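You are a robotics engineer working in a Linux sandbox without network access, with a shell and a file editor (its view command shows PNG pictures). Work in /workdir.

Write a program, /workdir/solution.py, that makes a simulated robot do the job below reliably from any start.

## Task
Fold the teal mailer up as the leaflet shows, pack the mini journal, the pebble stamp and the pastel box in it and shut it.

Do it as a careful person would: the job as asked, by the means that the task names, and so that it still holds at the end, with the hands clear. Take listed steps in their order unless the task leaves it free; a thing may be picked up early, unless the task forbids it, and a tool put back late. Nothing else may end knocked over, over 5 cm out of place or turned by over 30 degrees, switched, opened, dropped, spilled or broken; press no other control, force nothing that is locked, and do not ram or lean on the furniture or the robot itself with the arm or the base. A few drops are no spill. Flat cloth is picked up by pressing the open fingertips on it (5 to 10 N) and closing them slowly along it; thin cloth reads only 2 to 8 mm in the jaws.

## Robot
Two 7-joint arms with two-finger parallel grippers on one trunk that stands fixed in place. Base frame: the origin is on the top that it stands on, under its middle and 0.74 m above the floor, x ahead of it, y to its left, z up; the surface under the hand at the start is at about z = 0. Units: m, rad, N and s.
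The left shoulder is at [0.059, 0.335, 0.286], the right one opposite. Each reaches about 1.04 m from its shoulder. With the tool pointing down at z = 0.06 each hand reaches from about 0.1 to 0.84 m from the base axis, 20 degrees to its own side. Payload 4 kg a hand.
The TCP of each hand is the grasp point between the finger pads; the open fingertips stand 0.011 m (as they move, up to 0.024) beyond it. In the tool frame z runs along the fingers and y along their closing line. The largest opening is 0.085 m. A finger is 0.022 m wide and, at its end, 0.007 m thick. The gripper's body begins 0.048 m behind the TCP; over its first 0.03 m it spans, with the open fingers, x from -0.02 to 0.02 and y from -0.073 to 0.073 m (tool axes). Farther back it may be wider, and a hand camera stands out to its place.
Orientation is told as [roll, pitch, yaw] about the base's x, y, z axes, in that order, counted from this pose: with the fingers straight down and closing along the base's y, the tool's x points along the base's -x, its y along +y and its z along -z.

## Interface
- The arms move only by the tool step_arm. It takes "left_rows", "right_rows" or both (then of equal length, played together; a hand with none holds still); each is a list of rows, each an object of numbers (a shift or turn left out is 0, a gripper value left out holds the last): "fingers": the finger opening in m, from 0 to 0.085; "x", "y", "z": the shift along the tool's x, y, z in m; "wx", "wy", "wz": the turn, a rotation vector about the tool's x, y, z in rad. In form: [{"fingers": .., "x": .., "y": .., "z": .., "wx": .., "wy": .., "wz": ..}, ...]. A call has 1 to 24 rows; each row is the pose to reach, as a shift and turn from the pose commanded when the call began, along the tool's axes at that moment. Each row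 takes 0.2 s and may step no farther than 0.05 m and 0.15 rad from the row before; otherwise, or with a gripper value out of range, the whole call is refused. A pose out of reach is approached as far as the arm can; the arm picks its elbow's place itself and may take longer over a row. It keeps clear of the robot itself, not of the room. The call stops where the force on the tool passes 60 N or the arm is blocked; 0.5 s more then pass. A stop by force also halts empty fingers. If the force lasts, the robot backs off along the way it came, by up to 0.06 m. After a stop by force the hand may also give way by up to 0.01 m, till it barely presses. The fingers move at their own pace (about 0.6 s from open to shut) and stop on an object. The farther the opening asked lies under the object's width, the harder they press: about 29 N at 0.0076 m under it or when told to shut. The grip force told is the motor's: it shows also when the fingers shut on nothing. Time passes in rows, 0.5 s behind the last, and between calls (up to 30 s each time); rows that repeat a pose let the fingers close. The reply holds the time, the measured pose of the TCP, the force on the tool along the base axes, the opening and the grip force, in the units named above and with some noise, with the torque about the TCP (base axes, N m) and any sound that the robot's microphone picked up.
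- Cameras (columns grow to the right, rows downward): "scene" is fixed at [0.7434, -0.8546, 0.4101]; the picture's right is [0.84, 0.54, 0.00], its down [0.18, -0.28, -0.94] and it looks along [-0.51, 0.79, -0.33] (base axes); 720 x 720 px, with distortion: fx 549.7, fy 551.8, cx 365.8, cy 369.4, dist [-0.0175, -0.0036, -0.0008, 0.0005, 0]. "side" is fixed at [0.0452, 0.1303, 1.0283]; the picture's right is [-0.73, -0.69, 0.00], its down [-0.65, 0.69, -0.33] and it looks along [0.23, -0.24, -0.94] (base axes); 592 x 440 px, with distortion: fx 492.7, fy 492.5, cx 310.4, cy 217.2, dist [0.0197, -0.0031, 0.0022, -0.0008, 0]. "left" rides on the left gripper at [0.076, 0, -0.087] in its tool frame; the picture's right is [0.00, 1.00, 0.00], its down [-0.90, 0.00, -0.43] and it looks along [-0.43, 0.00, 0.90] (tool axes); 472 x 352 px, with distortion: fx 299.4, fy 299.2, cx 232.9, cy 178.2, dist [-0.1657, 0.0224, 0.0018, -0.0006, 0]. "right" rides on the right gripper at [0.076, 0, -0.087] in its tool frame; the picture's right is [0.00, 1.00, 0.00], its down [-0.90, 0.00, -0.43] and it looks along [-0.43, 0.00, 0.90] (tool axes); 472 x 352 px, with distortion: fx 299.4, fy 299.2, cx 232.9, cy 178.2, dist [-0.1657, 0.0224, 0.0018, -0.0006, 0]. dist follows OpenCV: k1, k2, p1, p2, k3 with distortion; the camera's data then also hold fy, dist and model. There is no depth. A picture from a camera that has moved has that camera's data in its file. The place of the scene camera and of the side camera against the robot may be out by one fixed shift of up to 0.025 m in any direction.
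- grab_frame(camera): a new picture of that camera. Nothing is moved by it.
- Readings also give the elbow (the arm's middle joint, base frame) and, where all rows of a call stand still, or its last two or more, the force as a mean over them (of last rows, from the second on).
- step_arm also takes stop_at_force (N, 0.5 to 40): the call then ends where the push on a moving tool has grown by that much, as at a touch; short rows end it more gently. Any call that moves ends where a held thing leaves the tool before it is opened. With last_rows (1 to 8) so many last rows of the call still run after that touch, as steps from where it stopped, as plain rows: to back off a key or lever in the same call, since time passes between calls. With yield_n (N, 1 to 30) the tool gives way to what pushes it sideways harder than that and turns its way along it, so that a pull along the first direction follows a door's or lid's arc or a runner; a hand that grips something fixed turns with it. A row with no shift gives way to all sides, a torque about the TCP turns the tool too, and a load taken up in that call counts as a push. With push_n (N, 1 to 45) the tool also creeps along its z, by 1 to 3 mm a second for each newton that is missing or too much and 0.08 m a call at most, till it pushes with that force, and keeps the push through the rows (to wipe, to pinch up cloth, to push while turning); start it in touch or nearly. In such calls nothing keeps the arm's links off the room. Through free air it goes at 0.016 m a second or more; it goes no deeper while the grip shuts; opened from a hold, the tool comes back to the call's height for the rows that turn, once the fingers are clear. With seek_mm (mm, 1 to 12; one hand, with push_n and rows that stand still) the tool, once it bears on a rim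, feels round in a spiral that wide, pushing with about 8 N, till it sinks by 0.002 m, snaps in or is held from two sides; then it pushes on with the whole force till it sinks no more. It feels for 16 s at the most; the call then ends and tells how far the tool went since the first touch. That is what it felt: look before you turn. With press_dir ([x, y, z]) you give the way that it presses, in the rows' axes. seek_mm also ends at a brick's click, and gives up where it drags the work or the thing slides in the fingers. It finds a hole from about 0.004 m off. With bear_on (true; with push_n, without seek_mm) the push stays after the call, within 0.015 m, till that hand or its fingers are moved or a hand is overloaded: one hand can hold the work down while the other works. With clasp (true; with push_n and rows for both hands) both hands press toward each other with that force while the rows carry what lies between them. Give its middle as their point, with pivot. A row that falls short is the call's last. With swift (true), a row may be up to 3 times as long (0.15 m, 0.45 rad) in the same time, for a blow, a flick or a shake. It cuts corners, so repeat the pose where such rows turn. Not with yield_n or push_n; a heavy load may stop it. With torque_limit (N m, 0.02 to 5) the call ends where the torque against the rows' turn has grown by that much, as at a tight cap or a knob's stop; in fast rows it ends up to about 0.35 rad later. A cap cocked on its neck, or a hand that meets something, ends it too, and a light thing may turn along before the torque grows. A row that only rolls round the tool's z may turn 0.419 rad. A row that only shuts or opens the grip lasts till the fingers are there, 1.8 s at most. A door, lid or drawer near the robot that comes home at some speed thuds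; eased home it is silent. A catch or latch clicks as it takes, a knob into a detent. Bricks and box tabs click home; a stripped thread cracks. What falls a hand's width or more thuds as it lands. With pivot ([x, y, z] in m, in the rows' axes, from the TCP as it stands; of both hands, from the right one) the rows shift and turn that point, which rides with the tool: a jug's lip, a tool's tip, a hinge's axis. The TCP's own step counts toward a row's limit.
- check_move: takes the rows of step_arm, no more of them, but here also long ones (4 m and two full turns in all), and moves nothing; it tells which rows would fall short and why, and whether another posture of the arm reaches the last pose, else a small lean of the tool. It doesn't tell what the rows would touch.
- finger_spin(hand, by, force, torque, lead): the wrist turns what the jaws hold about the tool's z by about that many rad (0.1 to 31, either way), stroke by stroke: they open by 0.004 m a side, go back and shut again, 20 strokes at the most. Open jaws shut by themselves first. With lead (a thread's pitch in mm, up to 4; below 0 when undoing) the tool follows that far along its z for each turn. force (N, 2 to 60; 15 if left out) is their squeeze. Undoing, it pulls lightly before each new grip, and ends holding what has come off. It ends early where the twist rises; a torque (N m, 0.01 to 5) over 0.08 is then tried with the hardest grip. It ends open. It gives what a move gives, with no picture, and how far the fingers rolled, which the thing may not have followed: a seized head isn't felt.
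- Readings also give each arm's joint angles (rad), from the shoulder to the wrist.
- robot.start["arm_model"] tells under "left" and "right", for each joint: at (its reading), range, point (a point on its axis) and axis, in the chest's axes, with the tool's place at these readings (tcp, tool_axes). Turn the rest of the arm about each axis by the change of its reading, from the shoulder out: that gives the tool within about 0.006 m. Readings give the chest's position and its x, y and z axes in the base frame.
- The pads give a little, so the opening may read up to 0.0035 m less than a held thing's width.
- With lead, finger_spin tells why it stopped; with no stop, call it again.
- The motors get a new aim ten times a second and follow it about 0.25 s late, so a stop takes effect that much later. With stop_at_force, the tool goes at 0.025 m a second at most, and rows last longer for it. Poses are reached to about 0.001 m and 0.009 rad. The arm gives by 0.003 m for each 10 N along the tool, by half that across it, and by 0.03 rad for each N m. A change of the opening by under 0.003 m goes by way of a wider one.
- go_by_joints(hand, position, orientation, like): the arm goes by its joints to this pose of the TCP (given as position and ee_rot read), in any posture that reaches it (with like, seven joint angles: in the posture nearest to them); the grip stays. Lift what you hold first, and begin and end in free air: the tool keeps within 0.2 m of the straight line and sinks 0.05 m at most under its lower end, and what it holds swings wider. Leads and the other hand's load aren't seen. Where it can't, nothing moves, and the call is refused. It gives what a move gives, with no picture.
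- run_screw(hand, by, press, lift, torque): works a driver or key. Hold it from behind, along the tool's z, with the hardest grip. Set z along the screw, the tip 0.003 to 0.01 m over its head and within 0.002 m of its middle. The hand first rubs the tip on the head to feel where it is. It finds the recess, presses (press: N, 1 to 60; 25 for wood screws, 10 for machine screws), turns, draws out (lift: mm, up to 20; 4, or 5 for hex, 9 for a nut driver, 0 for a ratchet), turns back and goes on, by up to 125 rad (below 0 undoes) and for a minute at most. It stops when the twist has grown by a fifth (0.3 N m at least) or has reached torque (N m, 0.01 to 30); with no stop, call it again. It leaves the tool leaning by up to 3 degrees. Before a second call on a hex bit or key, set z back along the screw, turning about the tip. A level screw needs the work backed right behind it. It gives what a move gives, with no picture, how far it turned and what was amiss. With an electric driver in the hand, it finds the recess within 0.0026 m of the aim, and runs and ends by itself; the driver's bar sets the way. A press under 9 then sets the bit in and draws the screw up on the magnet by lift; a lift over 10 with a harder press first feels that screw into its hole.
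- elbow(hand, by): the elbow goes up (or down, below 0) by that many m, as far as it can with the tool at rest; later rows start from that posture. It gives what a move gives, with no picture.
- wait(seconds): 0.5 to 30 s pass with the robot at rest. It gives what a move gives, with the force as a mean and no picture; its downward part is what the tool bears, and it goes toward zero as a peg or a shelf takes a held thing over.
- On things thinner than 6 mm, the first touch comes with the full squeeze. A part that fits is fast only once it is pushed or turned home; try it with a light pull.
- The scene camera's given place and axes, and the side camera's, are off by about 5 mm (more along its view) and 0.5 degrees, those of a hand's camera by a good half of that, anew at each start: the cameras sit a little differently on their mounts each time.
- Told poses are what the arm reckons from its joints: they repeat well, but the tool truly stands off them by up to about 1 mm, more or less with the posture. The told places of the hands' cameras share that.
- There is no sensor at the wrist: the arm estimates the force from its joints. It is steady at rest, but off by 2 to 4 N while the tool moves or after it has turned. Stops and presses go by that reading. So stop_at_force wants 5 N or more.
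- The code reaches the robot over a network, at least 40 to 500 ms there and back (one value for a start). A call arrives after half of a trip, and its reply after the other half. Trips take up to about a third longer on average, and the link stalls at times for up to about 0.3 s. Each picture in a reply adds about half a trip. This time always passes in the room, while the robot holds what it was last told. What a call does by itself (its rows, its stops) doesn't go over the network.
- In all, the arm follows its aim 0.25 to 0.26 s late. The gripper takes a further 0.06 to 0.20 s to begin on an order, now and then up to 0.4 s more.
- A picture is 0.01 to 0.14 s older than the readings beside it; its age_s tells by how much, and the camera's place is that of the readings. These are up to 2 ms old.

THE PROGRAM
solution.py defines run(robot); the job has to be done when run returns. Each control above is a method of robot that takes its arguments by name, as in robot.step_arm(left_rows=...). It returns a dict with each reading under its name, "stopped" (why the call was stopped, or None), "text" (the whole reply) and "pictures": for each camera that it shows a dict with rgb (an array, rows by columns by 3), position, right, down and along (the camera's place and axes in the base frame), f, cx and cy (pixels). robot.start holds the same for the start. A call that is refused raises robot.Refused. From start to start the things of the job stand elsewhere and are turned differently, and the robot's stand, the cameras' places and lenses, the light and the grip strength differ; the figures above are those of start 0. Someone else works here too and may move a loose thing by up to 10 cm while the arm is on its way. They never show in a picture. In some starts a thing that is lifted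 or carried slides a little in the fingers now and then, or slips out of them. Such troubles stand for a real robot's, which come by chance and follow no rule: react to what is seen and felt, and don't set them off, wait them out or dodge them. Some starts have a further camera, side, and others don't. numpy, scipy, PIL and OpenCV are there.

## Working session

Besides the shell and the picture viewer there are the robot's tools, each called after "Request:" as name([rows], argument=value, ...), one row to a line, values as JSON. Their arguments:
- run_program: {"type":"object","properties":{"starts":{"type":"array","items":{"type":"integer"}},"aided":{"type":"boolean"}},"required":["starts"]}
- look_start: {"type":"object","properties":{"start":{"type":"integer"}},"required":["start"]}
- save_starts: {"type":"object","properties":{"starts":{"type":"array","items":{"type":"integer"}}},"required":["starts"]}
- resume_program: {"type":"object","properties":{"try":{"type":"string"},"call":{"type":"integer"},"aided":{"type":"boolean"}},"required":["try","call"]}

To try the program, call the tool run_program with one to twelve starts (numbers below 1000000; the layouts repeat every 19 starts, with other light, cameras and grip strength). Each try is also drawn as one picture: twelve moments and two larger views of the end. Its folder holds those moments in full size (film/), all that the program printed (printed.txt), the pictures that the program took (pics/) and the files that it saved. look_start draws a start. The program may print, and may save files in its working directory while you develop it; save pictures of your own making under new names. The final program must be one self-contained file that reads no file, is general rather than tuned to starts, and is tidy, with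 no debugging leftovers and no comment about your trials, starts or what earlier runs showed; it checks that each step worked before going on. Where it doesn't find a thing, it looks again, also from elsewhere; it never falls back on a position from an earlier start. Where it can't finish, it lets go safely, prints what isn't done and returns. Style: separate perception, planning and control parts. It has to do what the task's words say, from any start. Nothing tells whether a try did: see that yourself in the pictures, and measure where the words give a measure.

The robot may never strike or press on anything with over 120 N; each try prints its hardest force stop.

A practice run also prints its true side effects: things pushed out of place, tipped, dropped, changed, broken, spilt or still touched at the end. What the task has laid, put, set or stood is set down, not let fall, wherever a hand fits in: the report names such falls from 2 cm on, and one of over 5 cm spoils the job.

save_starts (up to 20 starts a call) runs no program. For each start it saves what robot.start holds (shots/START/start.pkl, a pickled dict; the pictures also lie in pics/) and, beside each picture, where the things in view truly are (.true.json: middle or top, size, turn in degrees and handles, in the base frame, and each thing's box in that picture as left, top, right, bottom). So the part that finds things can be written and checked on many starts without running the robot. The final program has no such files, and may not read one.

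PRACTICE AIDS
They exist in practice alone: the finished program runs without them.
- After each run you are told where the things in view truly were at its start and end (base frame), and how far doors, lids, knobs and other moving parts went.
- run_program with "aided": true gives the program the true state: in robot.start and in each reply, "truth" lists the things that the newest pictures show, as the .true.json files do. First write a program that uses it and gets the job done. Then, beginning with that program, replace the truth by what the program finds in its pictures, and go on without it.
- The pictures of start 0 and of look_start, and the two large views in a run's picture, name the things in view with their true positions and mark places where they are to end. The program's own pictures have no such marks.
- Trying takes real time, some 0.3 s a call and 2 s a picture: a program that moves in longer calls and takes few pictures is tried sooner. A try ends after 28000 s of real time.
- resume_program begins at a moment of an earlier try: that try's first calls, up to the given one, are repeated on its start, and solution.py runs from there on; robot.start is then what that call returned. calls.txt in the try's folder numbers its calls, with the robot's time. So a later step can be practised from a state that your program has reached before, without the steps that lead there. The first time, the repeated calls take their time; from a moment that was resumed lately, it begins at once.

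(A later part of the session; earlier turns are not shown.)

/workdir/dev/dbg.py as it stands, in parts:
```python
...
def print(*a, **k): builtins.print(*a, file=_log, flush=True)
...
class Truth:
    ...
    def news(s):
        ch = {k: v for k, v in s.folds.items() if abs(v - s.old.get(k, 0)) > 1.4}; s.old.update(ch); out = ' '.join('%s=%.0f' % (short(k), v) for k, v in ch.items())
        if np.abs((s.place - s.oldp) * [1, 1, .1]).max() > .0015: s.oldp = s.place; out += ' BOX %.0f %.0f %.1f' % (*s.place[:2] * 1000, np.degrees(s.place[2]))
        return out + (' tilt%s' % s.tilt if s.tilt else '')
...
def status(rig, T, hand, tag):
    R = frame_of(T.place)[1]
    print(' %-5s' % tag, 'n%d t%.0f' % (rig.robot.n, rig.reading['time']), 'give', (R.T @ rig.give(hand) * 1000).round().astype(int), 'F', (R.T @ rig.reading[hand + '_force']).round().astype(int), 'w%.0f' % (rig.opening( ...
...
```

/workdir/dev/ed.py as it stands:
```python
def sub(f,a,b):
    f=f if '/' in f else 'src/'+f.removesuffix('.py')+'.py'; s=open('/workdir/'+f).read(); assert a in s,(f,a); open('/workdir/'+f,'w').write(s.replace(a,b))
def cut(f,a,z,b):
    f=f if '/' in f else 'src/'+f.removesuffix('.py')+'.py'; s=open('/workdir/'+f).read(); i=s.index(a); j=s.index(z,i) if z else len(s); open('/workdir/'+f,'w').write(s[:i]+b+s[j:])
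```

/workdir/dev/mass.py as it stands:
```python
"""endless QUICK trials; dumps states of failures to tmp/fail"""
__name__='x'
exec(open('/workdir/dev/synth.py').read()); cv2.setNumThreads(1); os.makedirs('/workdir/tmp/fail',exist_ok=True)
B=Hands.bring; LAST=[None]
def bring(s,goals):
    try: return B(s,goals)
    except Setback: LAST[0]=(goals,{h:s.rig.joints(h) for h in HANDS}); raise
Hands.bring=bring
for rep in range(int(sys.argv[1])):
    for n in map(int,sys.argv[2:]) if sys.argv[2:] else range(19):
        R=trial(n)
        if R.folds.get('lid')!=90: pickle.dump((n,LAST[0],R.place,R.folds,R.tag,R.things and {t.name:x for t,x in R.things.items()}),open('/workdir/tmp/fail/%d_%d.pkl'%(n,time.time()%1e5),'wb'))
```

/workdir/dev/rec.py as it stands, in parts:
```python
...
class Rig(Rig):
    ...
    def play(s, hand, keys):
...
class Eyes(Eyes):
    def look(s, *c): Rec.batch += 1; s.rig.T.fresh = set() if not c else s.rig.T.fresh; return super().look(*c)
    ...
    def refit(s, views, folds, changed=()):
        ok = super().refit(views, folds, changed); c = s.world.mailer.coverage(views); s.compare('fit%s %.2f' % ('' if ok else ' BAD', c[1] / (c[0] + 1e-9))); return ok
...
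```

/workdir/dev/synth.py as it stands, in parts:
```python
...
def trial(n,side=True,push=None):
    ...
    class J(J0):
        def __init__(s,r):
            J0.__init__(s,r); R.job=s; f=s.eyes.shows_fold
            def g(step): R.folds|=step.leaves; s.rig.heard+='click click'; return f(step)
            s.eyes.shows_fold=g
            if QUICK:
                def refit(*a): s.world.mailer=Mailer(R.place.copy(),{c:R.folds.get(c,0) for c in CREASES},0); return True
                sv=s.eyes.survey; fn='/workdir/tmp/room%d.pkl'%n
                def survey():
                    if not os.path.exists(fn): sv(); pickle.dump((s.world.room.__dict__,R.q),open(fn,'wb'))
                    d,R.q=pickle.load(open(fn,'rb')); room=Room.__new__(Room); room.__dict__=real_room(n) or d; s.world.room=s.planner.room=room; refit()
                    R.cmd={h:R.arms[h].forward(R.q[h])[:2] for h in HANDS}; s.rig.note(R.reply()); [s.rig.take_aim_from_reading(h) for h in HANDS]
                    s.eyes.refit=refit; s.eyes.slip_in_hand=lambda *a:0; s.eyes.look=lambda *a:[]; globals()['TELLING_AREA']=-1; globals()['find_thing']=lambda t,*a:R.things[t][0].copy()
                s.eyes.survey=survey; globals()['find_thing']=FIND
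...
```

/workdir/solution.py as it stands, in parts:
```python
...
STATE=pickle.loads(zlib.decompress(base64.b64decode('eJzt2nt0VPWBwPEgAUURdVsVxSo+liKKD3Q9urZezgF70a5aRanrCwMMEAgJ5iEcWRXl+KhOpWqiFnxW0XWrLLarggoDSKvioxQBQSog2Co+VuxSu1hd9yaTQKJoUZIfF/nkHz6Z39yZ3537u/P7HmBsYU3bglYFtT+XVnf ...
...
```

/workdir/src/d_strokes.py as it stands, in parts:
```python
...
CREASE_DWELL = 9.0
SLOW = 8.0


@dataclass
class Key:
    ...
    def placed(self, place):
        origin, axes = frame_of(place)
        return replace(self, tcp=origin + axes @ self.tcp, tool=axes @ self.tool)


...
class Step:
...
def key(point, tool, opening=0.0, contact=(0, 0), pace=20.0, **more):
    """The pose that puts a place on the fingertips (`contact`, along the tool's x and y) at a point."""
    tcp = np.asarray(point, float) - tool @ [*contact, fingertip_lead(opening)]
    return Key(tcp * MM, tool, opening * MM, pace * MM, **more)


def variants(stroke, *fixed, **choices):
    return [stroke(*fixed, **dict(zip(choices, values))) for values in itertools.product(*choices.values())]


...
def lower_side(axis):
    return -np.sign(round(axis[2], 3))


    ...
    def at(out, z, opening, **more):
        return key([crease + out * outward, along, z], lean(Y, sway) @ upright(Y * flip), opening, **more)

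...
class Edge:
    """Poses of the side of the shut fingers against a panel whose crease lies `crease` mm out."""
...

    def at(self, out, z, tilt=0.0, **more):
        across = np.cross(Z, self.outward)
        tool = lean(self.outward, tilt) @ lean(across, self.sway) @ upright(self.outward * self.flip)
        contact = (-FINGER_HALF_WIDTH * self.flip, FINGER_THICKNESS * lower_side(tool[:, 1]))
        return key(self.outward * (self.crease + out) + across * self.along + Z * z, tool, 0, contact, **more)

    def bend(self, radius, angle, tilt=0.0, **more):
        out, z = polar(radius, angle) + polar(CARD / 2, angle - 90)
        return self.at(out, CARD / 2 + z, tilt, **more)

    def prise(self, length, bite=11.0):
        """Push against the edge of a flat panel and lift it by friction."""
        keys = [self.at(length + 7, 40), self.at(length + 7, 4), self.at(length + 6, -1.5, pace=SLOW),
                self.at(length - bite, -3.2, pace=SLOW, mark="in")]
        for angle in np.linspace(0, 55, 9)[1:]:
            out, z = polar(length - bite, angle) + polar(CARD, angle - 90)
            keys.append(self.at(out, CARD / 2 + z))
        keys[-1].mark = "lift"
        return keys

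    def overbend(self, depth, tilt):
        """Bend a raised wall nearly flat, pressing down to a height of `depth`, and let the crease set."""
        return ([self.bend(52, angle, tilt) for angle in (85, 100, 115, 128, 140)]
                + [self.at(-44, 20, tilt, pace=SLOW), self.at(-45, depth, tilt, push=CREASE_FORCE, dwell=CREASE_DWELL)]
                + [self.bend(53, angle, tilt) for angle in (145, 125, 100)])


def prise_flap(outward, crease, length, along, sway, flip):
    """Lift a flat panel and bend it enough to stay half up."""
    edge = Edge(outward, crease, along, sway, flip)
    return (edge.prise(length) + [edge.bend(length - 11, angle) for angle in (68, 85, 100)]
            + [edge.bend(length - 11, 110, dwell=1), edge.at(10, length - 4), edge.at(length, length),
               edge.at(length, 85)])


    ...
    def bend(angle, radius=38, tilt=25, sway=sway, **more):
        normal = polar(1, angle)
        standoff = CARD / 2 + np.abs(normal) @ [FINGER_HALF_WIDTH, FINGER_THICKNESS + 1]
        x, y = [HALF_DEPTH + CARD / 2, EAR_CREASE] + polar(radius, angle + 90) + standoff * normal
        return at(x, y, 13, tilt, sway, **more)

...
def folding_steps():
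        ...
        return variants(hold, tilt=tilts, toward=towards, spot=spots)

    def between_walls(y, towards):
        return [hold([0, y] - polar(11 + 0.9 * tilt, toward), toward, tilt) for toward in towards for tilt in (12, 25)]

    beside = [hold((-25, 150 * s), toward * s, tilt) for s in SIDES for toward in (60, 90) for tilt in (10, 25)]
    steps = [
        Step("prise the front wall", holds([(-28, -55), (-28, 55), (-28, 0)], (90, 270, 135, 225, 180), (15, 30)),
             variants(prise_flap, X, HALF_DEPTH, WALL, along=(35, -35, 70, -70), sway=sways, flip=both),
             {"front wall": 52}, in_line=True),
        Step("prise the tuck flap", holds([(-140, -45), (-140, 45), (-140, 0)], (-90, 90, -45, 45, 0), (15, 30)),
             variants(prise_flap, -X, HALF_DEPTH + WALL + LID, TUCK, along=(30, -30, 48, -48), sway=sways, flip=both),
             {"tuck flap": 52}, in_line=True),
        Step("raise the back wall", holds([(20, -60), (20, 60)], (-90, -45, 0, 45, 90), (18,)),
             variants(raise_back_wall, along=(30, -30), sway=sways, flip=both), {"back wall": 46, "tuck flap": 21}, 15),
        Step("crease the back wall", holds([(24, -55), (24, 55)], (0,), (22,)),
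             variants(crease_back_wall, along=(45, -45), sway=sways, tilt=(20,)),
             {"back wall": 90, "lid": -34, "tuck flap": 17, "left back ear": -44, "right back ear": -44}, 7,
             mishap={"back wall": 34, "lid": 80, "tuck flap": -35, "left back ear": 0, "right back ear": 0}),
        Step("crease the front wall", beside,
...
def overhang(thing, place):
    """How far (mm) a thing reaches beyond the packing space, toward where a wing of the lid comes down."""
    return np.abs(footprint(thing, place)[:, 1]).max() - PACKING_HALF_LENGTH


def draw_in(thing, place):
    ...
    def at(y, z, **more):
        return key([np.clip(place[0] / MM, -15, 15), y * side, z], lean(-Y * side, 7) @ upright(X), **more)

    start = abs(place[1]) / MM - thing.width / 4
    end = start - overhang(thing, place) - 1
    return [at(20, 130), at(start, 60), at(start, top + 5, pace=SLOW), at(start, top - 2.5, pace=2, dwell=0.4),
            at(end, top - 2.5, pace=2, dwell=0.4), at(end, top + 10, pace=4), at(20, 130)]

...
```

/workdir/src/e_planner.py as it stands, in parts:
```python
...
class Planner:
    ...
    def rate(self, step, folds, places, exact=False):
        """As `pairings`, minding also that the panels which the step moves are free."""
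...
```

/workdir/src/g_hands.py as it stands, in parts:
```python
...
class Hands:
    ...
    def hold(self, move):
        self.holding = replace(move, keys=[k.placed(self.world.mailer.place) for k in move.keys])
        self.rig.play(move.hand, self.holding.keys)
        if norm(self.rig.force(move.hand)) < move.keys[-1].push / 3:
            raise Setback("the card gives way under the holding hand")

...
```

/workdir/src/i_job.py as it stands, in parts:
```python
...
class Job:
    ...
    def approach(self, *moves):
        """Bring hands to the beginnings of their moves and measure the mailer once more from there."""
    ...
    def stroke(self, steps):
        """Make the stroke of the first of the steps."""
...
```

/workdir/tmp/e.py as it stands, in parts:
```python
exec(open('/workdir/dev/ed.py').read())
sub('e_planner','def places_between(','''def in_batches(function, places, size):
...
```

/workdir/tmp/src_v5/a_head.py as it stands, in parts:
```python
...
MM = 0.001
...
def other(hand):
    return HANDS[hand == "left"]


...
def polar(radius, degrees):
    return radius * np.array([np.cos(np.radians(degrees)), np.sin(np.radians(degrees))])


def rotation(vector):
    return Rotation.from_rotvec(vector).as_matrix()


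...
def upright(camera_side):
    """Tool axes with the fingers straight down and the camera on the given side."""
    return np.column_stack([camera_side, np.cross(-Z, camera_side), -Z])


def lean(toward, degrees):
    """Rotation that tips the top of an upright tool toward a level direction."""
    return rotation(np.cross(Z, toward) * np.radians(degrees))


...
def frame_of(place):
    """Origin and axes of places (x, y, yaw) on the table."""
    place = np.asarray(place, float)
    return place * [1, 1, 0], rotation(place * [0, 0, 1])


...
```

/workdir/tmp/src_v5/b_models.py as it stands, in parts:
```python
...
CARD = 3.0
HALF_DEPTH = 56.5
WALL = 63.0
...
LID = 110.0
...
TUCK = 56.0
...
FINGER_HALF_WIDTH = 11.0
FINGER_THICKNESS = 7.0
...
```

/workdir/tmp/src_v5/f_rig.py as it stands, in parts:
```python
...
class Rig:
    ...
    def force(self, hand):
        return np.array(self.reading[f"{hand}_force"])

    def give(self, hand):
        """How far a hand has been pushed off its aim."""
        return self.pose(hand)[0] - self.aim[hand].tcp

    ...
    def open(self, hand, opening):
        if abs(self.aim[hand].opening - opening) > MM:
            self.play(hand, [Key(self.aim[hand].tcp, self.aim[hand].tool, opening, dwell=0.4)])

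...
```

```bash
cd /workdir && cat runs/038_start1158/log.txt | cut -c1-150
```

```text
   margin 28 right
   lever10
   fit 0.02 [ 0.6 -0.4 -0.1] d0.5 |  BOX 254 -146 29.2
-70 -15 1 right call 9
   H37/18
   fit 0.03 [ 0.5 -0.3 -0. ] d0.5 | 
bite 8.5 0
 in    n18 t283 give [ 6 -2  2] F [4 1 2] w0 
  h    n18 t283 give [-2 -3 18] F [ 0 10 33] w0 
 k4    n20 t284 give [ 5 -2  0] F [ 4 -1 -4] w0 front=6 BOX 254 -149 28.8
 k5    n22 t286 give [ 4 -2  0] F [ 4 -1 -4] w0 front=12
 k6    n24 t288 give [0 0 0] F [-5  0 -4] w0 front=-0
  h    n24 t288 give [-2 -3 18] F [-1 10 32] w0 
   fit 0.02 [ 0.7 -0.4  0.1] d0.4 | 
   H37/17
   fit 0.02 [ 0.5 -0.1 -0. ] d0.5 | 
bite 10 0
 in    n38 t306 give [ 6 -2  2] F [4 1 1] w0 
  h    n38 t306 give [-2 -3 17] F [-1  9 31] w0 
 k4    n40 t308 give [ 0 -1  0] F [-4  1 -3] w0  BOX 252 -152 28.6
  h    n40 t308 give [-3 -3 17] F [-2  7 31] w0 
   fit 0.02 [ 0.5 -0.2  0.1] d0.5 | 
   H36/17
   fit 0.02 [ 0.4 -0.4  0.1] d0.5 | 
bite 11 4
 in    n54 t326 give [ 6 -2  2] F [7 2 0] w0 
  h    n54 t326 give [-3 -3 17] F [-2  8 31] w0 
 k4    n56 t329 give [-1  0  0] F [-4 -1 -3] w0 front=2 BOX 248 -156 28.7
  h    n56 t329 give [-5 -4 17] F [-4  6 28] w0 
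   fit 0.02 [ 0.1 -0.2  0.1] d0.5 |  BOX 249 -154 28.8
## end  call 62 t334 real 231
 min 32 342 z6 yaw-43 tilt0; pas 170 192 z6 yaw-44 tilt0; peb 106 266 z6 yaw-52 tilt0
```

```bash
cd /workdir && cat > tmp/x.py <<'E'
def go_on(job):
    steps=[s for s in folding_steps() if s.name not in STATE['done']]; rig=job.rig; T=rig.T
    step=steps[0]
    m,holder,worker=job.rate(step); job.approach(holder,worker)
    n=[k is worker.keys for k in step.strokes].index(True); along,sway,flip=list(itertools.product((35,-35,70,-70),(0,-15,15),(1,-1)))[n]; print(along,sway,flip,worker.hand,'call',rig.robot.n)
    job.hands.hold(holder); job.eyes.refit(job.eyes.look(),{}); off=job.world.mailer.place-T.place
    for z0,z1,s0,s1,bite in TESTS:
        job.world.mailer.place=T.place+off
        E=lambda s:Edge(X,HALF_DEPTH,along,sway*s,flip); e=E(s0); L=WALL
        keys=[e.at(L+7,30),e.at(L+7,4),e.at(L+5,z0,pace=SLOW),e.at(L-bite,z1,pace=SLOW)]+E(s0).prise(L,bite)[4:5]+E(s1).prise(L,bite)[5:8]
        keys=job.placed(keys); print('TEST',z0,z1,s0,s1,bite)
        rig.play(worker.hand,keys[:4]); status(rig,T,worker.hand,'in')
        rig.play(worker.hand,keys[4:]); T.look(('scene',),'a'); status(rig,T,worker.hand,'up%.0f'%T.folds['front wall'])
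        rig.play(worker.hand,job.placed([E(s1).at(L+7,18)])+[keys[0]])
TESTS=[(-1.5,-3.2,1,1,10),(-3.2,-3.2,1,1,10),(-4.5,-4.5,1,1,10),(-6,-6,1,1,10),(-1.5,-6,1,1,10),(-1.5,-3.2,0,0,10),(-1.5,-3.2,0,1,10),(0,0,0,1,10),(0,0,0,0,10),(-1.5,-3.2,1,1,10),(-4.5,-4.5,1,1,10)]
E
python3 dev/mkres.py 036_start1158 86 1 tmp/x.py
```

```text
resume at ('prise the front wall', '86') done 0
```

Request:
resume_program(try="036_start1158", call=86, aided=true)

```text
start 1158: the program ran to its end; ended at 347 s after 61 calls; force stops 0; side effects: swap box is still touched; picture: runs/039_start1158/film.png
truly, at the start (base frame, m): teal mailer middle [0.254, -0.146, 0.002], turned 119.0 degrees; mini journal middle [0.113, 0.161, 0.015], turned 76.0 degrees; teal mailer inside top [0.25, -0.148, 0.003], turned 119.0 degrees; pebble stamp middle [0.214, 0.13, 0.016], turned 67.0 degrees; pastel box middle [0.306, 0.096, 0.015], turned 75.0 degrees; teal mailer left front ear middle [0.388, -0.209, 0.002], turned to -0.0 degrees (shut 90.0, open 0.0); teal mailer left inner wall middle [0.351, -0.32, 0.002], turned to 0.0 degrees (shut 90.0, open 0.0); teal mailer left wall top middle [0.334, -0.29, 0.002], turned to 0.0 degrees (shut 90.0, open 0.0); teal mailer left outer wall middle [0.317, -0.26, 0.002], turned to -0.0 degrees (shut 90.0, open 0.0); teal mailer front wall middle [0.331, -0.104, 0.002], turned to 0.0 degrees (shut 90.0, open 0.0); narrow walnut board middle [0.204, 0.131, 0.003], turned 72.0 degrees; teal mailer right front ear middle [0.271, 0.001, 0.002], turned to -0.0 degrees (shut 90.0, open 0.0); teal mailer left back ear middle [0.237, -0.293, 0.002], turned to 0.0 degrees (shut 90.0, open 0.0); teal mailer back wall middle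 [0.177, -0.189, 0.002], turned to -0.0 degrees (shut 90.0, open 0.0); teal mailer right inner wall middle [0.157, 0.028, 0.002], turned to 0.0 degrees (shut 90.0, open 0.0); teal mailer right wall top middle [0.174, -0.002, 0.002], turned to 0.0 degrees (shut 90.0, open 0.0)
truly, at the end (base frame, m): teal mailer middle [0.252, -0.152, 0.002], turned 118.0 degrees; mini journal middle [0.113, 0.161, 0.015], turned 76.0 degrees; teal mailer inside top [0.248, -0.154, 0.003], turned 118.0 degrees; pebble stamp middle [0.214, 0.13, 0.016], turned 67.0 degrees; pastel box middle [0.306, 0.096, 0.015], turned 75.0 degrees; teal mailer left outer wall middle [0.313, -0.267, 0.002], turned to 0.1 degrees (shut 90.0, open 0.0); teal mailer left front ear middle [0.384, -0.218, 0.011], turned to 0.0 degrees (shut 90.0, open 0.0); teal mailer left back ear middle [0.232, -0.299, 0.002], turned to 0.1 degrees (shut 90.0, open 0.0); teal mailer back wall middle [0.174, -0.194, 0.002], turned to 0.0 degrees (shut 90.0, open 0.0); teal mailer front wall middle [0.328, -0.111, 0.011], turned to 18.1 degrees (shut 90.0, open 0.0); teal mailer left wall top middle [0.33, -0.297, 0.002], turned to -0.0 degrees (shut 90.0, open 0.0); teal mailer left inner wall middle [0.346, -0.328, 0.002], turned to -0.0 degrees (shut 90.0, open 0.0); teal mailer left lid wing middle [0.15, -0.332, 0.002], turned to 0.0 degrees (shut 90.0, open 0.0); teal mailer lid middle [0.098, -0.235, 0.002], turned to -0.0 degrees (shut 90.0, open 0.0); teal mailer right back ear middle [0.119, -0.087, 0.002], turned to 0.0 degrees (shut 90.0, open 0.0); teal mailer right outer wall middle [0.19, -0.037, 0.002], turned to 0.1 degrees (shut 90.0, open 0.0)
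truly, parts that move: teal mailer left front ear turns from 90 (shut) to 0 (open) degrees: -0 at the start, -0 to -0 on the way, 0 at the end; teal mailer left inner wall turns from 90 (shut) to 0 (open) degrees: 0 at the start, 0 to 0 on the way, -0 at the end; teal mailer left wall top turns from 90 (shut) to 0 (open) degrees: 0 at the start, 0 to 0 on the way, -0 at the end; teal mailer left outer wall turns from 90 (shut) to 0 (open) degrees: -0 at the start, -0 to 0.1 on the way, 0.1 at the end; teal mailer front wall turns from 90 (shut) to 0 (open) degrees: 0 at the start, 0 to 37 on the way, 18.1 at the end; teal mailer right front ear turns from 90 (shut) to 0 (open) degrees: -0 at the start, -0 to -0 on the way, -0 at the end; teal mailer left back ear turns from 90 (shut) to 0 (open) degrees: 0 at the start, 0 to 0.1 on the way, 0.1 at the end; teal mailer back wall turns from 90 (shut) to 0 (open) degrees: -0 at the start, -0 to -0 on the way, 0 at the end
```

```bash
cd /workdir && cat runs/039_start1158/log.txt | cut -c1-150
```

```text
   margin 28 right
   lever10
   fit 0.02 [ 0.5 -0.4 -0.1] d0.5 |  BOX 254 -146 29.2
-70 -15 1 right call 9
   H35/17
   fit 0.02 [ 0.5 -0.2 -0.2] d0.5 | 
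TEST -1.5 -3.2 1 1 10
 in    n17 t282 give [ 6 -1  2] F [ 4 -2  0] w0 
 up0   n19 t284 give [0 0 0] F [-4  0 -2] w0  BOX 253 -149 28.8
TEST -3.2 -3.2 1 1 10
 in    n21 t288 give [ 7 -1  2] F [ 7  0 -2] w0 
 up3   n23 t290 give [0 0 0] F [-6  1 -1] w0 front=3
TEST -4.5 -4.5 1 1 10
 in    n25 t294 give [ 8 -1  3] F [5 0 2] w0 
 up28  n27 t296 give [ 6 -1  1] F [ 6 -1 -2] w0 front=28 BOX 252 -151 28.5
TEST -6 -6 1 1 10
 in    n29 t300 give [ 8 -1  4] F [7 1 4] w0 
 up33  n31 t302 give [ 3 -1  0] F [ 0 -2 -3] w0 front=33
TEST -1.5 -6 1 1 10
 in    n33 t306 give [ 7 -1  4] F [6 2 7] w0 
 up35  n35 t308 give [3 0 0] F [ 0  2 -3] w0 front=35
TEST -1.5 -3.2 0 0 10
 in    n37 t312 give [7 0 2] F [5 1 1] w0 
 up36  n39 t314 give [2 0 0] F [-1  1 -3] w0 
TEST -1.5 -3.2 0 1 10
 in    n41 t318 give [6 0 2] F [4 1 2] w0 
 up36  n43 t320 give [2 0 0] F [-1 -1 -4] w0 
TEST 0 0 0 1 10
 in    n45 t324 give [5 0 3] F [4 0 0] w0 
 up36  n47 t326 give [2 0 0] F [-1  0 -4] w0 
TEST 0 0 0 0 10
 in    n49 t330 give [5 0 3] F [3 3 0] w0 
 up35  n51 t332 give [ 3 -1  0] F [-2  1 -3] w0 
TEST -1.5 -3.2 1 1 10
 in    n53 t336 give [6 0 3] F [5 0 1] w0 
 up37  n55 t338 give [2 0 0] F [-1 -1 -3] w0 front=37
TEST -4.5 -4.5 1 1 10
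 in    n57 t342 give [6 0 3] F [6 2 3] w0 
 up36  n59 t344 give [2 0 0] F [-1  0 -5] w0 
## end  call 60 t346 real 272
front=18 min 26 341 z6 yaw-42 tilt0; pas 165 193 z6 yaw-43 tilt0; peb 100 266 z6 yaw-51 tilt0
```

```bash
cd /workdir && python3 - <<'E'
exec(open('dev/ed.py').read())
sub('d_strokes','''        """Push against the edge of a flat panel and lift it by friction."""
        keys = [self.at(length + 7, 40), self.at(length + 7, 4), self.at(length + 6, -1.5, pace=SLOW),
                self.at(length - bite, -3.2, pace=SLOW, mark="in")]''','''        """Slide along the table against the edge of a flat panel and lift it by friction."""
        keys = [self.at(length + 7, 40), self.at(length + 7, 4), self.at(length + 6, -5, pace=5),
                self.at(length - bite, -5.2, pace=SLOW, mark="in")]''')
sub('d_strokes','''lean(-Y * side, 7) @ upright(X), **more)

    start = abs(place[1]) / MM - thing.width / 4
    end = start - overhang(thing, place) - 1
    return [at(20, 130), at(start, 60), at(start, top + 5, pace=SLOW), at(start, top - 2.5, pace=2, dwell=0.4),
            at(end, top - 2.5, pace=2, dwell=0.4),''','''lean(-Y * side, 10) @ upright(X), **more)

    start = abs(place[1]) / MM - thing.width / 4
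    end = start - overhang(thing, place) - 2
    return [at(20, 130), at(start, 60), at(start, top + 5, pace=SLOW, mark="in"), at(start, top - 4, pace=2, dwell=0.4, mark="in"),
            at(end, top - 4, pace=2, dwell=0.4, mark="lift"),''')
s=open('dev/synth.py').read()
s=s.replace("            s.eyes.shows_fold=g\n","            s.eyes.shows_fold=g; hh=s.hands.hold\n            def hold(m):\n                try: hh(m)\n                except Setback as e:\n                    if 'gives way' not in str(e): raise\n            s.hands.hold=hold\n")
open('dev/synth.py','w').write(s)
E
python3 dev/mkres.py 036_start1158 86 1
export OMP_NUM_THREADS=1 OPENBLAS_NUM_THREADS=1 QUICK=1 REAL=1
(python3 -u dev/mass.py 1 1 1 4 10 1 > tmp/o1.txt 2>&1 &) ; python3 -u dev/mass.py 1 1 4 10 7 1 > tmp/o2.txt 2>&1; cut -c1-300 tmp/o1.txt tmp/o2.txt
```

```text
resume at ('prise the front wall', '86') done 0
1 survey 0s [0. 0. 0.](24 L31).(10 L4).[0.49 -68]...[0.03 53]..[0.42 75].......[0.02 -166]........P[0.05 -9]<Attempt 1 failed: no way to bring the pastel box into the mailer>[0.01 -1]<Attempt 2 failed: no way to bring the pastel box into the mailer>[0.00 -1]<Attempt 3 failed: no way to bring the pas
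1 survey 0s [0. 0. 0.](24 L31).(10 L4).[0.02 165]...[0.04 78]..[0.43 -93]......[0.41 -35]......[0.05 -21]...PPP.<The mailer is folded, packed and shut.> sim 1445s cpu 77s {'stand': (-1, 'raise the back wall/row/118')}
4 survey 0s [0. 0. 0.](18 L43).(-58 L19)[0.09 26](28 L10).....[0.15 137]................PPP.<The mailer is folded, packed and shut.> sim 1265s cpu 42s {}
10 survey 0s [0. 0. 0.](29 L5).(-5 L16)[0.10 -48](28 L11)....[0.04 36].....[0.09 -1]............PPP.<The mailer is folded, packed and shut.> sim 1198s cpu 41s {}
1 survey 0s [0. 0. 0.](24 L31).(10 L4).[0.47 -75]...[0.10 63]..[0.38 65].......[0.02 -56].....[0.05 90]...PPP[0.05 4].<The mailer is folded, packed and shut.> sim 1357s cpu 73s {}
4 survey 0s [0. 0. 0.](18 L43).(-58 L19)[0.09 36](28 L10).....[0.16 58]....[0.21 66]............PPP.<The mailer is folded, packed and shut.> sim 1272s cpu 44s {}
10 survey 0s [0. 0. 0.](29 L5).(-5 L16)[0.12 -39](28 L11).......[0.12 17]..............PPP.<The mailer is folded, packed and shut.> sim 1237s cpu 39s {'leaf': (5, 'fold the left lid wing/row/873')}
7 survey 0s [0. 0. 0.](26 L16).(29 L5).[0.02 -22].[0.11 -52].....[0.16 -133]..............PPP.<The mailer is folded, packed and shut.> sim 1212s cpu 40s {}
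1 survey 0s [0. 0. 0.](24 L31).(10 L4).[0.09 41].[0.00 0][0.08 -21]<Attempt 1 failed: no hand can slide the mailer>.[0.16 -15].[0.38 -15]..[0.31 48]..........[0.22 -64]...[0.24 67]..PPP.<The mailer is folded, packed and shut.> sim 1424s cpu 101s {}
```

Request:
resume_program(try="036_start1158", call=86, aided=true)

```text
start 1158: the program ran to its end; ended at 660 s after 180 calls; force stops 0; side effects: none; picture: runs/040_start1158/film.png
truly, at the start (base frame, m): teal mailer middle [0.254, -0.146, 0.002], turned 119.0 degrees; mini journal middle [0.113, 0.161, 0.015], turned 76.0 degrees; teal mailer inside top [0.25, -0.148, 0.003], turned 119.0 degrees; pebble stamp middle [0.214, 0.13, 0.016], turned 67.0 degrees; pastel box middle [0.306, 0.096, 0.015], turned 75.0 degrees; teal mailer left front ear middle [0.388, -0.209, 0.002], turned to -0.0 degrees (shut 90.0, open 0.0); teal mailer left inner wall middle [0.351, -0.32, 0.002], turned to 0.0 degrees (shut 90.0, open 0.0); teal mailer left wall top middle [0.334, -0.29, 0.002], turned to 0.0 degrees (shut 90.0, open 0.0); teal mailer left outer wall middle [0.317, -0.26, 0.002], turned to -0.0 degrees (shut 90.0, open 0.0); teal mailer front wall middle [0.331, -0.104, 0.002], turned to 0.0 degrees (shut 90.0, open 0.0); narrow walnut board middle [0.204, 0.131, 0.003], turned 72.0 degrees; teal mailer right front ear middle [0.271, 0.001, 0.002], turned to -0.0 degrees (shut 90.0, open 0.0); teal mailer left back ear middle [0.237, -0.293, 0.002], turned to 0.0 degrees (shut 90.0, open 0.0); teal mailer back wall middle [0.177, -0.189, 0.002], turned to -0.0 degrees (shut 90.0, open 0.0); teal mailer right inner wall middle [0.157, 0.028, 0.002], turned to 0.0 degrees (shut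 90.0, open 0.0); teal mailer right wall top middle [0.174, -0.002, 0.002], turned to 0.0 degrees (shut 90.0, open 0.0)
truly, at the end (base frame, m): teal mailer middle [0.247, -0.156, 0.002], turned 119.0 degrees; mini journal middle [0.113, 0.161, 0.015], turned 76.0 degrees; teal mailer inside top [0.243, -0.158, 0.003], turned 119.0 degrees; pebble stamp middle [0.214, 0.13, 0.016], turned 67.0 degrees; pastel box middle [0.306, 0.096, 0.015], turned 75.0 degrees; teal mailer back wall middle [0.17, -0.199, 0.002], turned to 0.0 degrees (shut 90.0, open 0.0); teal mailer right back ear middle [0.113, -0.094, 0.002], turned to 0.0 degrees (shut 90.0, open 0.0); teal mailer right outer wall middle [0.183, -0.043, 0.002], turned to 0.1 degrees (shut 90.0, open 0.0); teal mailer lid middle [0.094, -0.241, 0.002], turned to -0.0 degrees (shut 90.0, open 0.0); teal mailer front wall middle [0.323, -0.114, 0.002], turned to 0.1 degrees (shut 90.0, open 0.0); teal mailer left back ear middle [0.229, -0.303, 0.002], turned to 0.1 degrees (shut 90.0, open 0.0); teal mailer right wall top middle [0.166, -0.012, 0.002], turned to -0.0 degrees (shut 90.0, open 0.0); teal mailer left outer wall middle [0.31, -0.27, 0.002], turned to 0.1 degrees (shut 90.0, open 0.0); teal mailer right lid wing middle [0.04, -0.145, 0.002], turned to 0.0 degrees (shut 90.0, open 0.0); teal mailer right front ear middle [0.264, -0.009, 0.002], turned to 0.0 degrees (shut 90.0, open 0.0); teal mailer left lid wing middle [0.148, -0.338, 0.002], turned to 0.0 degrees (shut 90.0, open 0.0)
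truly, parts that move: teal mailer left front ear turns from 90 (shut) to 0 (open) degrees: -0 at the start, -0 to -0 on the way, 0 at the end; teal mailer left inner wall turns from 90 (shut) to 0 (open) degrees: 0 at the start, 0 to 0 on the way, -0 at the end; teal mailer left wall top turns from 90 (shut) to 0 (open) degrees: 0 at the start, 0 to 0 on the way, -0 at the end; teal mailer left outer wall turns from 90 (shut) to 0 (open) degrees: -0 at the start, -0 to 0.1 on the way, 0.1 at the end; teal mailer front wall turns from 90 (shut) to 0 (open) degrees: 0 at the start, 0 to 0.1 on the way, 0.1 at the end; teal mailer right front ear turns from 90 (shut) to 0 (open) degrees: -0 at the start, -0 to -0 on the way, 0 at the end; teal mailer left back ear turns from 90 (shut) to 0 (open) degrees: 0 at the start, 0 to 0.1 on the way, 0.1 at the end; teal mailer back wall turns from 90 (shut) to 0 (open) degrees: -0 at the start, -0 to 0.1 on the way, 0 at the end
```

```bash
cd /workdir && cat runs/040_start1158/log.txt | cut -c1-150; cut -c1-300 tmp/o1.txt
```

```text
## prise the front wall  call 0 t247 real 3
   margin 28 right
   lever10
   fit 0.02 [ 0.6 -0.4 -0.1] d0.5 |  BOX 254 -146 29.2
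   H35/17
   fit 0.02 [ 0.5 -0.3 -0.2] d0.5 | 
   .in give [ 8 -2  3] w0
   .lift give [0 0 0] w0
   fit 0.02 [ 0.8 -0.5  0.1] d0.4 |  BOX 252 -149 28.9
   L
   L
   fit 0.02 [ 1.1 -0.4  0.2] d0.3 | 
   fit 0.02 [ 1.1 -0.4  0.2] d0.3 | 
   VERDICT False 0 true 0.0
Attempt 1 failed: couldn't prise the front wall
## prise the front wall  call 37 t334 real 179
   margin 28 right
   lever10
   fit 0.02 [ 0.7 -0.1  0.2] d0.5 | 
   H36/17
   fit 0.02 [ 0.5 -0.4  0.1] d0.5 | 
   .in give [ 7 -1  4] w0
   .lift give [0 0 0] w0
   fit 0.02 [ 0.8 -0.8 -0.1] d0.4 |  BOX 250 -151 29.3
   L
   L
   fit 0.02 [ 1.2 -0.5 -0.1] d0.3 | 
   fit 0.02 [ 1.2 -0.5 -0.1] d0.3 | 
   VERDICT False 0 true 0.0
Attempt 2 failed: couldn't prise the front wall
## prise the front wall  call 73 t415 real 331
   margin 28 right
   lever10
   fit 0.02 [ 0.8 -0.4 -0.1] d0.4 | 
   H35/17
   fit 0.03 [ 0.4 -0.4 -0.1] d0.5 | 
   .in give [ 8 -2  4] w0
   .lift give [0 0 1] w0
   fit 0.02 [ 0.5 -0.7  0. ] d0.4 |  BOX 249 -153 29.2
   L
   L
   fit 0.02 [ 0.9 -0.5  0. ] d0.3 | 
   fit 0.02 [ 0.9 -0.5  0. ] d0.3 | 
   VERDICT False 0 true 0.1
Attempt 3 failed: couldn't prise the front wall
## prise the front wall  call 108 t496 real 491
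   margin 28 right
   lever10
   fit 0.02 [ 0.4 -0.2  0.1] d0.5 | 
   H36/16
   fit 0.03 [ 0.4 -0.4  0.1] d0.5 | 
   .in give [ 8 -1  4] w0
   .lift give [0 0 0] w0
   fit 0.02 [ 0.6 -0.7  0.1] d0.4 |  BOX 247 -155 29.1
   L
   L
   fit 0.02 [ 1.2 -0.5  0.1] d0.3 | 
   fit 0.02 [ 1.2 -0.5  0.1] d0.3 | 
   VERDICT False 0 true 0.0
Attempt 4 failed: couldn't prise the front wall
## prise the front wall  call 144 t577 real 648
   margin 28 right
   lever10
   fit 0.02 [ 0.7 -0.3  0.1] d0.5 | 
   H35/18
   fit 0.02 [ 0.4 -0.2  0.2] d0.5 | 
   .in give [ 8 -1  4] w0
   .lift give [0 0 0] w0
   fit 0.02 [ 0.6 -0.5 -0.1] d0.4 |  BOX 247 -156 29.2
   L
   L
   fit 0.02 [ 0.9 -0.4 -0.1] d0.3 | 
   fit 0.02 [ 0.9 -0.4 -0.1] d0.3 | 
   VERDICT False 0 true 0.1
Attempt 5 failed: couldn't prise the front wall
Traceback (most recent call last):
  File "solution.py", line 2474, in run
    try: go_on(resumed(robot)); JOB.head('end'); JOB.eyes.look('scene'); JOB.rig.aided and print(JOB.rig.T.news(), JOB.items())
         ~~~~~^^^^^^^^^^^^^^^^
  File "solution.py", line 2470, in go_on
    for number in range(min(n, len(steps))): job.persist(job.fold, steps[number:])
                                             ~~~~~~~~~~~^^^^^^^^^^^^^^^^^^^^^^^^^^
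  File "solution.py", line 2070, in persist
    raise GiveUp("too many failed attempts")
<run_path>.GiveUp: too many failed attempts

1 survey 0s [0. 0. 0.](24 L31).(10 L4).[0.49 -68]...[0.03 53]..[0.42 75].......[0.02 -166]........P[0.05 -9]<Attempt 1 failed: no way to bring the pastel box into the mailer>[0.01 -1]<Attempt 2 failed: no way to bring the pastel box into the mailer>[0.00 -1]<Attempt 3 failed: no way to bring the pas
1 survey 0s [0. 0. 0.](24 L31).(10 L4).[0.02 165]...[0.04 78]..[0.43 -93]......[0.41 -35]......[0.05 -21]...PPP.<The mailer is folded, packed and shut.> sim 1445s cpu 77s {'stand': (-1, 'raise the back wall/row/118')}
4 survey 0s [0. 0. 0.](18 L43).(-58 L19)[0.09 26](28 L10).....[0.15 137]................PPP.<The mailer is folded, packed and shut.> sim 1265s cpu 42s {}
10 survey 0s [0. 0. 0.](29 L5).(-5 L16)[0.10 -48](28 L11)....[0.04 36].....[0.09 -1]............PPP.<The mailer is folded, packed and shut.> sim 1198s cpu 41s {}
1 survey 0s [0. 0. 0.](24 L31).(10 L4).[0.50 -65]...[0.03 49]..[0.41 76].......[0.06 -69].....[0.07 93]...PPP[0.02 7].<The mailer is folded, packed and shut.> sim 1382s cpu 78s {}
```

```bash
cd /workdir && sed -n 1,113p src/a_head.py | grep -n -A7 -E "^def (lean|upright|rotation|heading|polar)" | head -50; grep -n -E "^FINGER|^def fingertip_lead" -A1 src/b_models.py; cat > tmp/x.py <<'E'
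def go_on(job):
    steps=[s for s in folding_steps() if s.name not in STATE['done']]; rig=job.rig; T=rig.T
    step=steps[0]
    m,holder,worker=job.rate(step); job.approach(holder,worker); h=worker.hand
    n=[k is worker.keys for k in step.strokes].index(True); along,sway,flip=list(itertools.product((35,-35,70,-70),(0,-15,15),(1,-1)))[n]; print(along,sway,flip,worker.hand,'call',rig.robot.n)
    job.hands.hold(holder); job.eyes.refit(job.eyes.look(),{}); off=job.world.mailer.place-T.place
    low=lower_side((lean(Y,sway)@upright(X*flip))[:,1]); sg=np.sign(sway)
    def at(r,a,s,yaw=0,c=1,z=None,**more):
        out,zz=polar(r,a)+polar(CARD,a-90); tool=rotation(Z*np.radians(yaw*sg))@lean(Y,s*sg)@upright(X*flip)
        return key([HALF_DEPTH+out,along,CARD/2+zz if z is None else z],tool,0,(-FINGER_HALF_WIDTH*flip,FINGER_THICKNESS*low*c),**more)
    for name,seq in TESTS:
        job.world.mailer.place=T.place+off; L=WALL; b=9; f=seq[0]
        keys=[at(L+7,0,*f,z=30),at(L+7,0,*f,z=4),at(L+5,0,*f,z=-3,pace=SLOW),at(L-b,0,*f,z=-3.5,pace=SLOW)]+[at(L-b,8,*p) for p in seq]+[at(L-b,14,*seq[-1])]
        rig.play(h,job.placed(keys)); out=[]
        for r in (9,7,6,5,4,3,2,1):
            if r<9: rig.play(h,job.placed([at(L-r,14*(L-b)/(L-r),*seq[-1])]))
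            T.look(('scene',),'a'); R=frame_of(T.place)[1]; out.append('%.1f/%.0f:%.1f'%((R.T@rig.give(h))[0]*1000,(R.T@rig.force(h))[0],T.folds['front wall']))
            if T.folds['front wall']<4: break
        print(name,*out); rig.play(h,job.placed([at(L+7,0,*seq[-1],z=14),keys[0]]))
TESTS=[('s15',[(15,0,1)]),('s0',[(0,0,0)]),('s5',[(5,0,1)]),('walk',[(0,-7,-1),(17,-7,-1),(17,3,-1)]),('0to15',[(0,0,0),(15,0,0)]),('s0yaw',[(0,-7,-1)]),('s15',[(15,0,1)]),('s0',[(0,0,0)])]
E
python3 dev/mkres.py 036_start1158 86 1 tmp/x.py
```

```text
62:def polar(radius, degrees):
63-    return radius * np.array([np.cos(np.radians(degrees)), np.sin(np.radians(degrees))])
64-
65-
66:def rotation(vector):
67-    return Rotation.from_rotvec(vector).as_matrix()
68-
69-
70-def turn_between(a, b):
71-    """Rotation vector, in the axes of a, that turns a into b."""
72-    return Rotation.from_matrix(a.T @ b).as_rotvec()
73-
--
79:def upright(camera_side):
80-    """Tool axes with the fingers straight down and the camera on the given side."""
81-    return np.column_stack([camera_side, np.cross(-Z, camera_side), -Z])
82-
83-
84:def lean(toward, degrees):
85-    """Rotation that tips the top of an upright tool toward a level direction."""
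86-    return rotation(np.cross(Z, toward) * np.radians(degrees))
87-
88-
89:def heading(degrees):
90-    return np.append(polar(1.0, degrees), 0.0)
91-
92-
93-def frame_of(place):
94-    """Origin and axes of places (x, y, yaw) on the table."""
95-    place = np.asarray(place, float)
96-    return place * [1, 1, 0], rotation(place * [0, 0, 1])
94:FINGER_HALF_WIDTH = 11.0
95:FINGER_THICKNESS = 7.0
96-WIDE_OPEN = 85.0
--
102:FINGER_BALLS = [(0.003, 0.012, 0.019), (0.008, -0.01, 0.021), (0.015, -0.035, 0.025)]
103-ARM_RADII = np.r_[HAND_BALLS[:, 3], [0.055, 0.048, 0.048, 0.065], [0.055] * 3]
--
109:def fingertip_lead(opening):
110-    """How far (mm) the fingertips stand beyond the TCP at an opening (mm)."""
resume at ('prise the front wall', '86') done 0
```

Request:
resume_program(try="036_start1158", call=86, aided=true)

```text
start 1158: the program ran to its end; ended at 363 s after 92 calls; force stops 0; side effects: swap box is still touched; picture: runs/041_start1158/film.png
truly, at the start (base frame, m): teal mailer middle [0.254, -0.146, 0.002], turned 119.0 degrees; mini journal middle [0.113, 0.161, 0.015], turned 76.0 degrees; teal mailer inside top [0.25, -0.148, 0.003], turned 119.0 degrees; pebble stamp middle [0.214, 0.13, 0.016], turned 67.0 degrees; pastel box middle [0.306, 0.096, 0.015], turned 75.0 degrees; teal mailer left front ear middle [0.388, -0.209, 0.002], turned to -0.0 degrees (shut 90.0, open 0.0); teal mailer left inner wall middle [0.351, -0.32, 0.002], turned to 0.0 degrees (shut 90.0, open 0.0); teal mailer left wall top middle [0.334, -0.29, 0.002], turned to 0.0 degrees (shut 90.0, open 0.0); teal mailer left outer wall middle [0.317, -0.26, 0.002], turned to -0.0 degrees (shut 90.0, open 0.0); teal mailer front wall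 middle [0.331, -0.104, 0.002], turned to 0.0 degrees (shut 90.0, open 0.0); narrow walnut board middle [0.204, 0.131, 0.003], turned 72.0 degrees; teal mailer right front ear middle [0.271, 0.001, 0.002], turned to -0.0 degrees (shut 90.0, open 0.0); teal mailer left back ear middle [0.237, -0.293, 0.002], turned to 0.0 degrees (shut 90.0, open 0.0); teal mailer back wall middle [0.177, -0.189, 0.002], turned to -0.0 degrees (shut 90.0, open 0.0); teal mailer right inner wall middle [0.157, 0.028, 0.002], turned to 0.0 degrees (shut 90.0, open 0.0); teal mailer right wall top middle [0.174, -0.002, 0.002], turned to 0.0 degrees (shut 90.0, open 0.0)
truly, at the end (base frame, m): teal mailer middle [0.252, -0.154, 0.002], turned 117.0 degrees; mini journal middle [0.113, 0.161, 0.015], turned 76.0 degrees; teal mailer inside top [0.248, -0.156, 0.003], turned 117.0 degrees; pebble stamp middle [0.214, 0.13, 0.016], turned 67.0 degrees; pastel box middle [0.306, 0.096, 0.015], turned 75.0 degrees; teal mailer left outer wall middle [0.312, -0.269, 0.002], turned to 0.1 degrees (shut 90.0, open 0.0); teal mailer left front ear middle [0.384, -0.22, 0.002], turned to 0.0 degrees (shut 90.0, open 0.0); teal mailer left back ear middle [0.23, -0.3, 0.002], turned to 0.1 degrees (shut 90.0, open 0.0); teal mailer back wall middle [0.174, -0.194, 0.002], turned to 0.1 degrees (shut 90.0, open 0.0); teal mailer front wall middle [0.33, -0.113, 0.002], turned to 0.0 degrees (shut 90.0, open 0.0); teal mailer left wall top middle [0.328, -0.3, 0.002], turned to -0.0 degrees (shut 90.0, open 0.0); teal mailer left inner wall middle [0.343, -0.331, 0.002], turned to -0.0 degrees (shut 90.0, open 0.0); teal mailer left lid wing middle [0.147, -0.332, 0.002], turned to 0.0 degrees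 (shut 90.0, open 0.0); teal mailer lid middle [0.097, -0.234, 0.002], turned to -0.1 degrees (shut 90.0, open 0.0); teal mailer right back ear middle [0.12, -0.087, 0.002], turned to 0.1 degrees (shut 90.0, open 0.0); teal mailer right outer wall middle [0.192, -0.038, 0.002], turned to 0.1 degrees (shut 90.0, open 0.0)
truly, parts that move: teal mailer left front ear turns from 90 (shut) to 0 (open) degrees: -0 at the start, -0 to -0 on the way, 0 at the end; teal mailer left inner wall turns from 90 (shut) to 0 (open) degrees: 0 at the start, 0 to 0 on the way, -0 at the end; teal mailer left wall top turns from 90 (shut) to 0 (open) degrees: 0 at the start, 0 to 0 on the way, -0 at the end; teal mailer left outer wall turns from 90 (shut) to 0 (open) degrees: -0 at the start, -0 to 0.1 on the way, 0.1 at the end; teal mailer front wall turns from 90 (shut) to 0 (open) degrees: 0 at the start, 0 to 12.9 on the way, 0 at the end; teal mailer right front ear turns from 90 (shut) to 0 (open) degrees: -0 at the start, -0 to -0 on the way, -0 at the end; teal mailer left back ear turns from 90 (shut) to 0 (open) degrees: 0 at the start, 0 to 0.1 on the way, 0.1 at the end; teal mailer back wall turns from 90 (shut) to 0 (open) degrees: -0 at the start, -0 to 0.1 on the way, 0.1 at the end
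```

```bash
cd /workdir && cat runs/041_start1158/log.txt | cut -c1-150
```

```text
   margin 28 right
   lever10
   fit 0.02 [ 0.5 -0.4 -0.1] d0.4 |  BOX 254 -146 29.2
-70 -15 1 right call 9
   H37/18
   fit 0.03 [ 0.5 -0.4 -0.2] d0.5 | 
s15 4.4/3:11.2 -0.8/-3:0.0
s0 6.7/3:11.9 4.8/0:11.0 3.7/0:10.9 -0.1/-4:-0.0
s5 6.4/4:12.5 4.5/2:12.2 3.6/-0:10.6 -0.4/-4:-0.0
walk 6.2/4:9.8 4.3/1:9.5 3.2/1:9.4 2.2/-1:7.7 1.1/-2:6.8 -0.6/-3:0.2
0to15 6.0/4:10.8 4.1/2:11.0 3.2/-1:9.9 2.4/-2:-0.0
s0yaw 5.9/4:12.4 4.1/2:11.7 3.3/2:11.7 -1.1/-5:-0.0
s15 6.2/6:12.9 4.4/4:12.4 3.5/2:11.8 -1.4/-4:-0.0
s0 6.8/6:12.1 4.9/3:11.8 3.9/3:11.8 3.2/2:10.5 -1.0/-4:-0.0
## end  call 91 t362 real 350
 BOX 252 -154 27.6 min 23 344 z6 yaw-42 tilt0; pas 164 196 z6 yaw-43 tilt0; peb 98 269 z6 yaw-51 tilt0
```

```bash
cd /workdir && python3 - <<'E'
exec(open('dev/ed.py').read())
sub('d_strokes','''    def at(self, out, z, tilt=0.0, **more):
        across = np.cross(Z, self.outward)
        tool = lean(self.outward, tilt) @ lean(across, self.sway) @ upright(self.outward * self.flip)
        contact = (-FINGER_HALF_WIDTH * self.flip, FINGER_THICKNESS * lower_side(tool[:, 1]))
''','''    def at(self, out, z, tilt=0.0, swayed=True, twist=0.0, **more):
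        """The fingers' lower corner at a point; with a `twist` above 0 that corner leads the other."""
        across, way = np.cross(Z, self.outward), np.sign(self.sway)
        tool = (rotation(Z * way * np.radians(twist)) @ lean(self.outward, tilt) @ lean(across, self.sway * swayed)
                @ upright(self.outward * self.flip))
        contact = -self.flip * np.array([FINGER_HALF_WIDTH, FINGER_THICKNESS * way])
''')
cut('d_strokes','    def prise(self, length','    def overbend(','''    def under(self, radius, angle, **more):
        out, z = polar(radius, angle) + polar(CARD, angle - 90)
        return self.at(out, CARD / 2 + z, **more)

    def prise(self, length, stiff=False):
        """Push against the edge of a flat panel and lift it by friction.

        A stiff panel would slip off, so one corner of the fingers lifts it till the other gets below its edge.
        """
        radius = length - (BITE if stiff else 11)
        level = dict(swayed=False, twist=-7) if stiff else {}
        keys = [self.at(length + 7, 40), self.at(length + 7, 4, **level), self.at(length + 6, -1.5, pace=SLOW, **level),
                self.at(radius, -3.2, pace=SLOW, mark="in", **level)]
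        if stiff:
            keys += [self.under(radius, 6, **level), self.under(radius, 4, twist=-7), self.under(radius, 4, twist=4)]
        keys += [self.under(radius, angle, twist=3 * stiff) for angle in np.linspace(0, 55, 9)[1:]]
        keys[-1].mark = "lift"
        return keys

''')
sub('d_strokes','SLOW = 8.0\n','SLOW = 8.0\nBITE = 9\n')
sub('d_strokes','def prise_flap(outward, crease, length, along, sway, flip):','def prise_flap(outward, crease, length, stiff, along, sway, flip):')
sub('d_strokes','(edge.prise(length) + [edge.bend(length - 11','(edge.prise(length, stiff) + [edge.bend(length - 11')
sub('d_strokes','variants(prise_flap, X, HALF_DEPTH, WALL, along=(35, -35, 70, -70), sway=sways, flip=both)','variants(prise_flap, X, HALF_DEPTH, WALL, True, along=(35, -35, 70, -70), sway=(-15, 15), flip=both)')
sub('d_strokes','HALF_DEPTH + WALL + LID, TUCK, along=','HALF_DEPTH + WALL + LID, TUCK, False, along=')
E
cat dev/ed.py; grep -n "def overbend" src/d_strokes.py
cat > tmp/x.py <<'E'
def go_on(job):
    global BITE
    T=job.rig.T
    for BITE in (8.5,12):
        job.stroke(folding_steps()); T.look(('scene',),'a'); print(BITE,T.news())
        if T.folds['front wall']>3: break
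E
python3 dev/mkres.py 036_start1158 86 1 tmp/x.py
```

```text
def sub(f,a,b):
    f=f if '/' in f else 'src/'+f.removesuffix('.py')+'.py'; s=open('/workdir/'+f).read(); assert a in s,(f,a); open('/workdir/'+f,'w').write(s.replace(a,b))
def cut(f,a,z,b):
    f=f if '/' in f else 'src/'+f.removesuffix('.py')+'.py'; s=open('/workdir/'+f).read(); i=s.index(a); j=s.index(z,i) if z else len(s); open('/workdir/'+f,'w').write(s[:i]+b+s[j:])
169:    def overbend(self, depth, tilt):
resume at ('prise the front wall', '86') done 0
```

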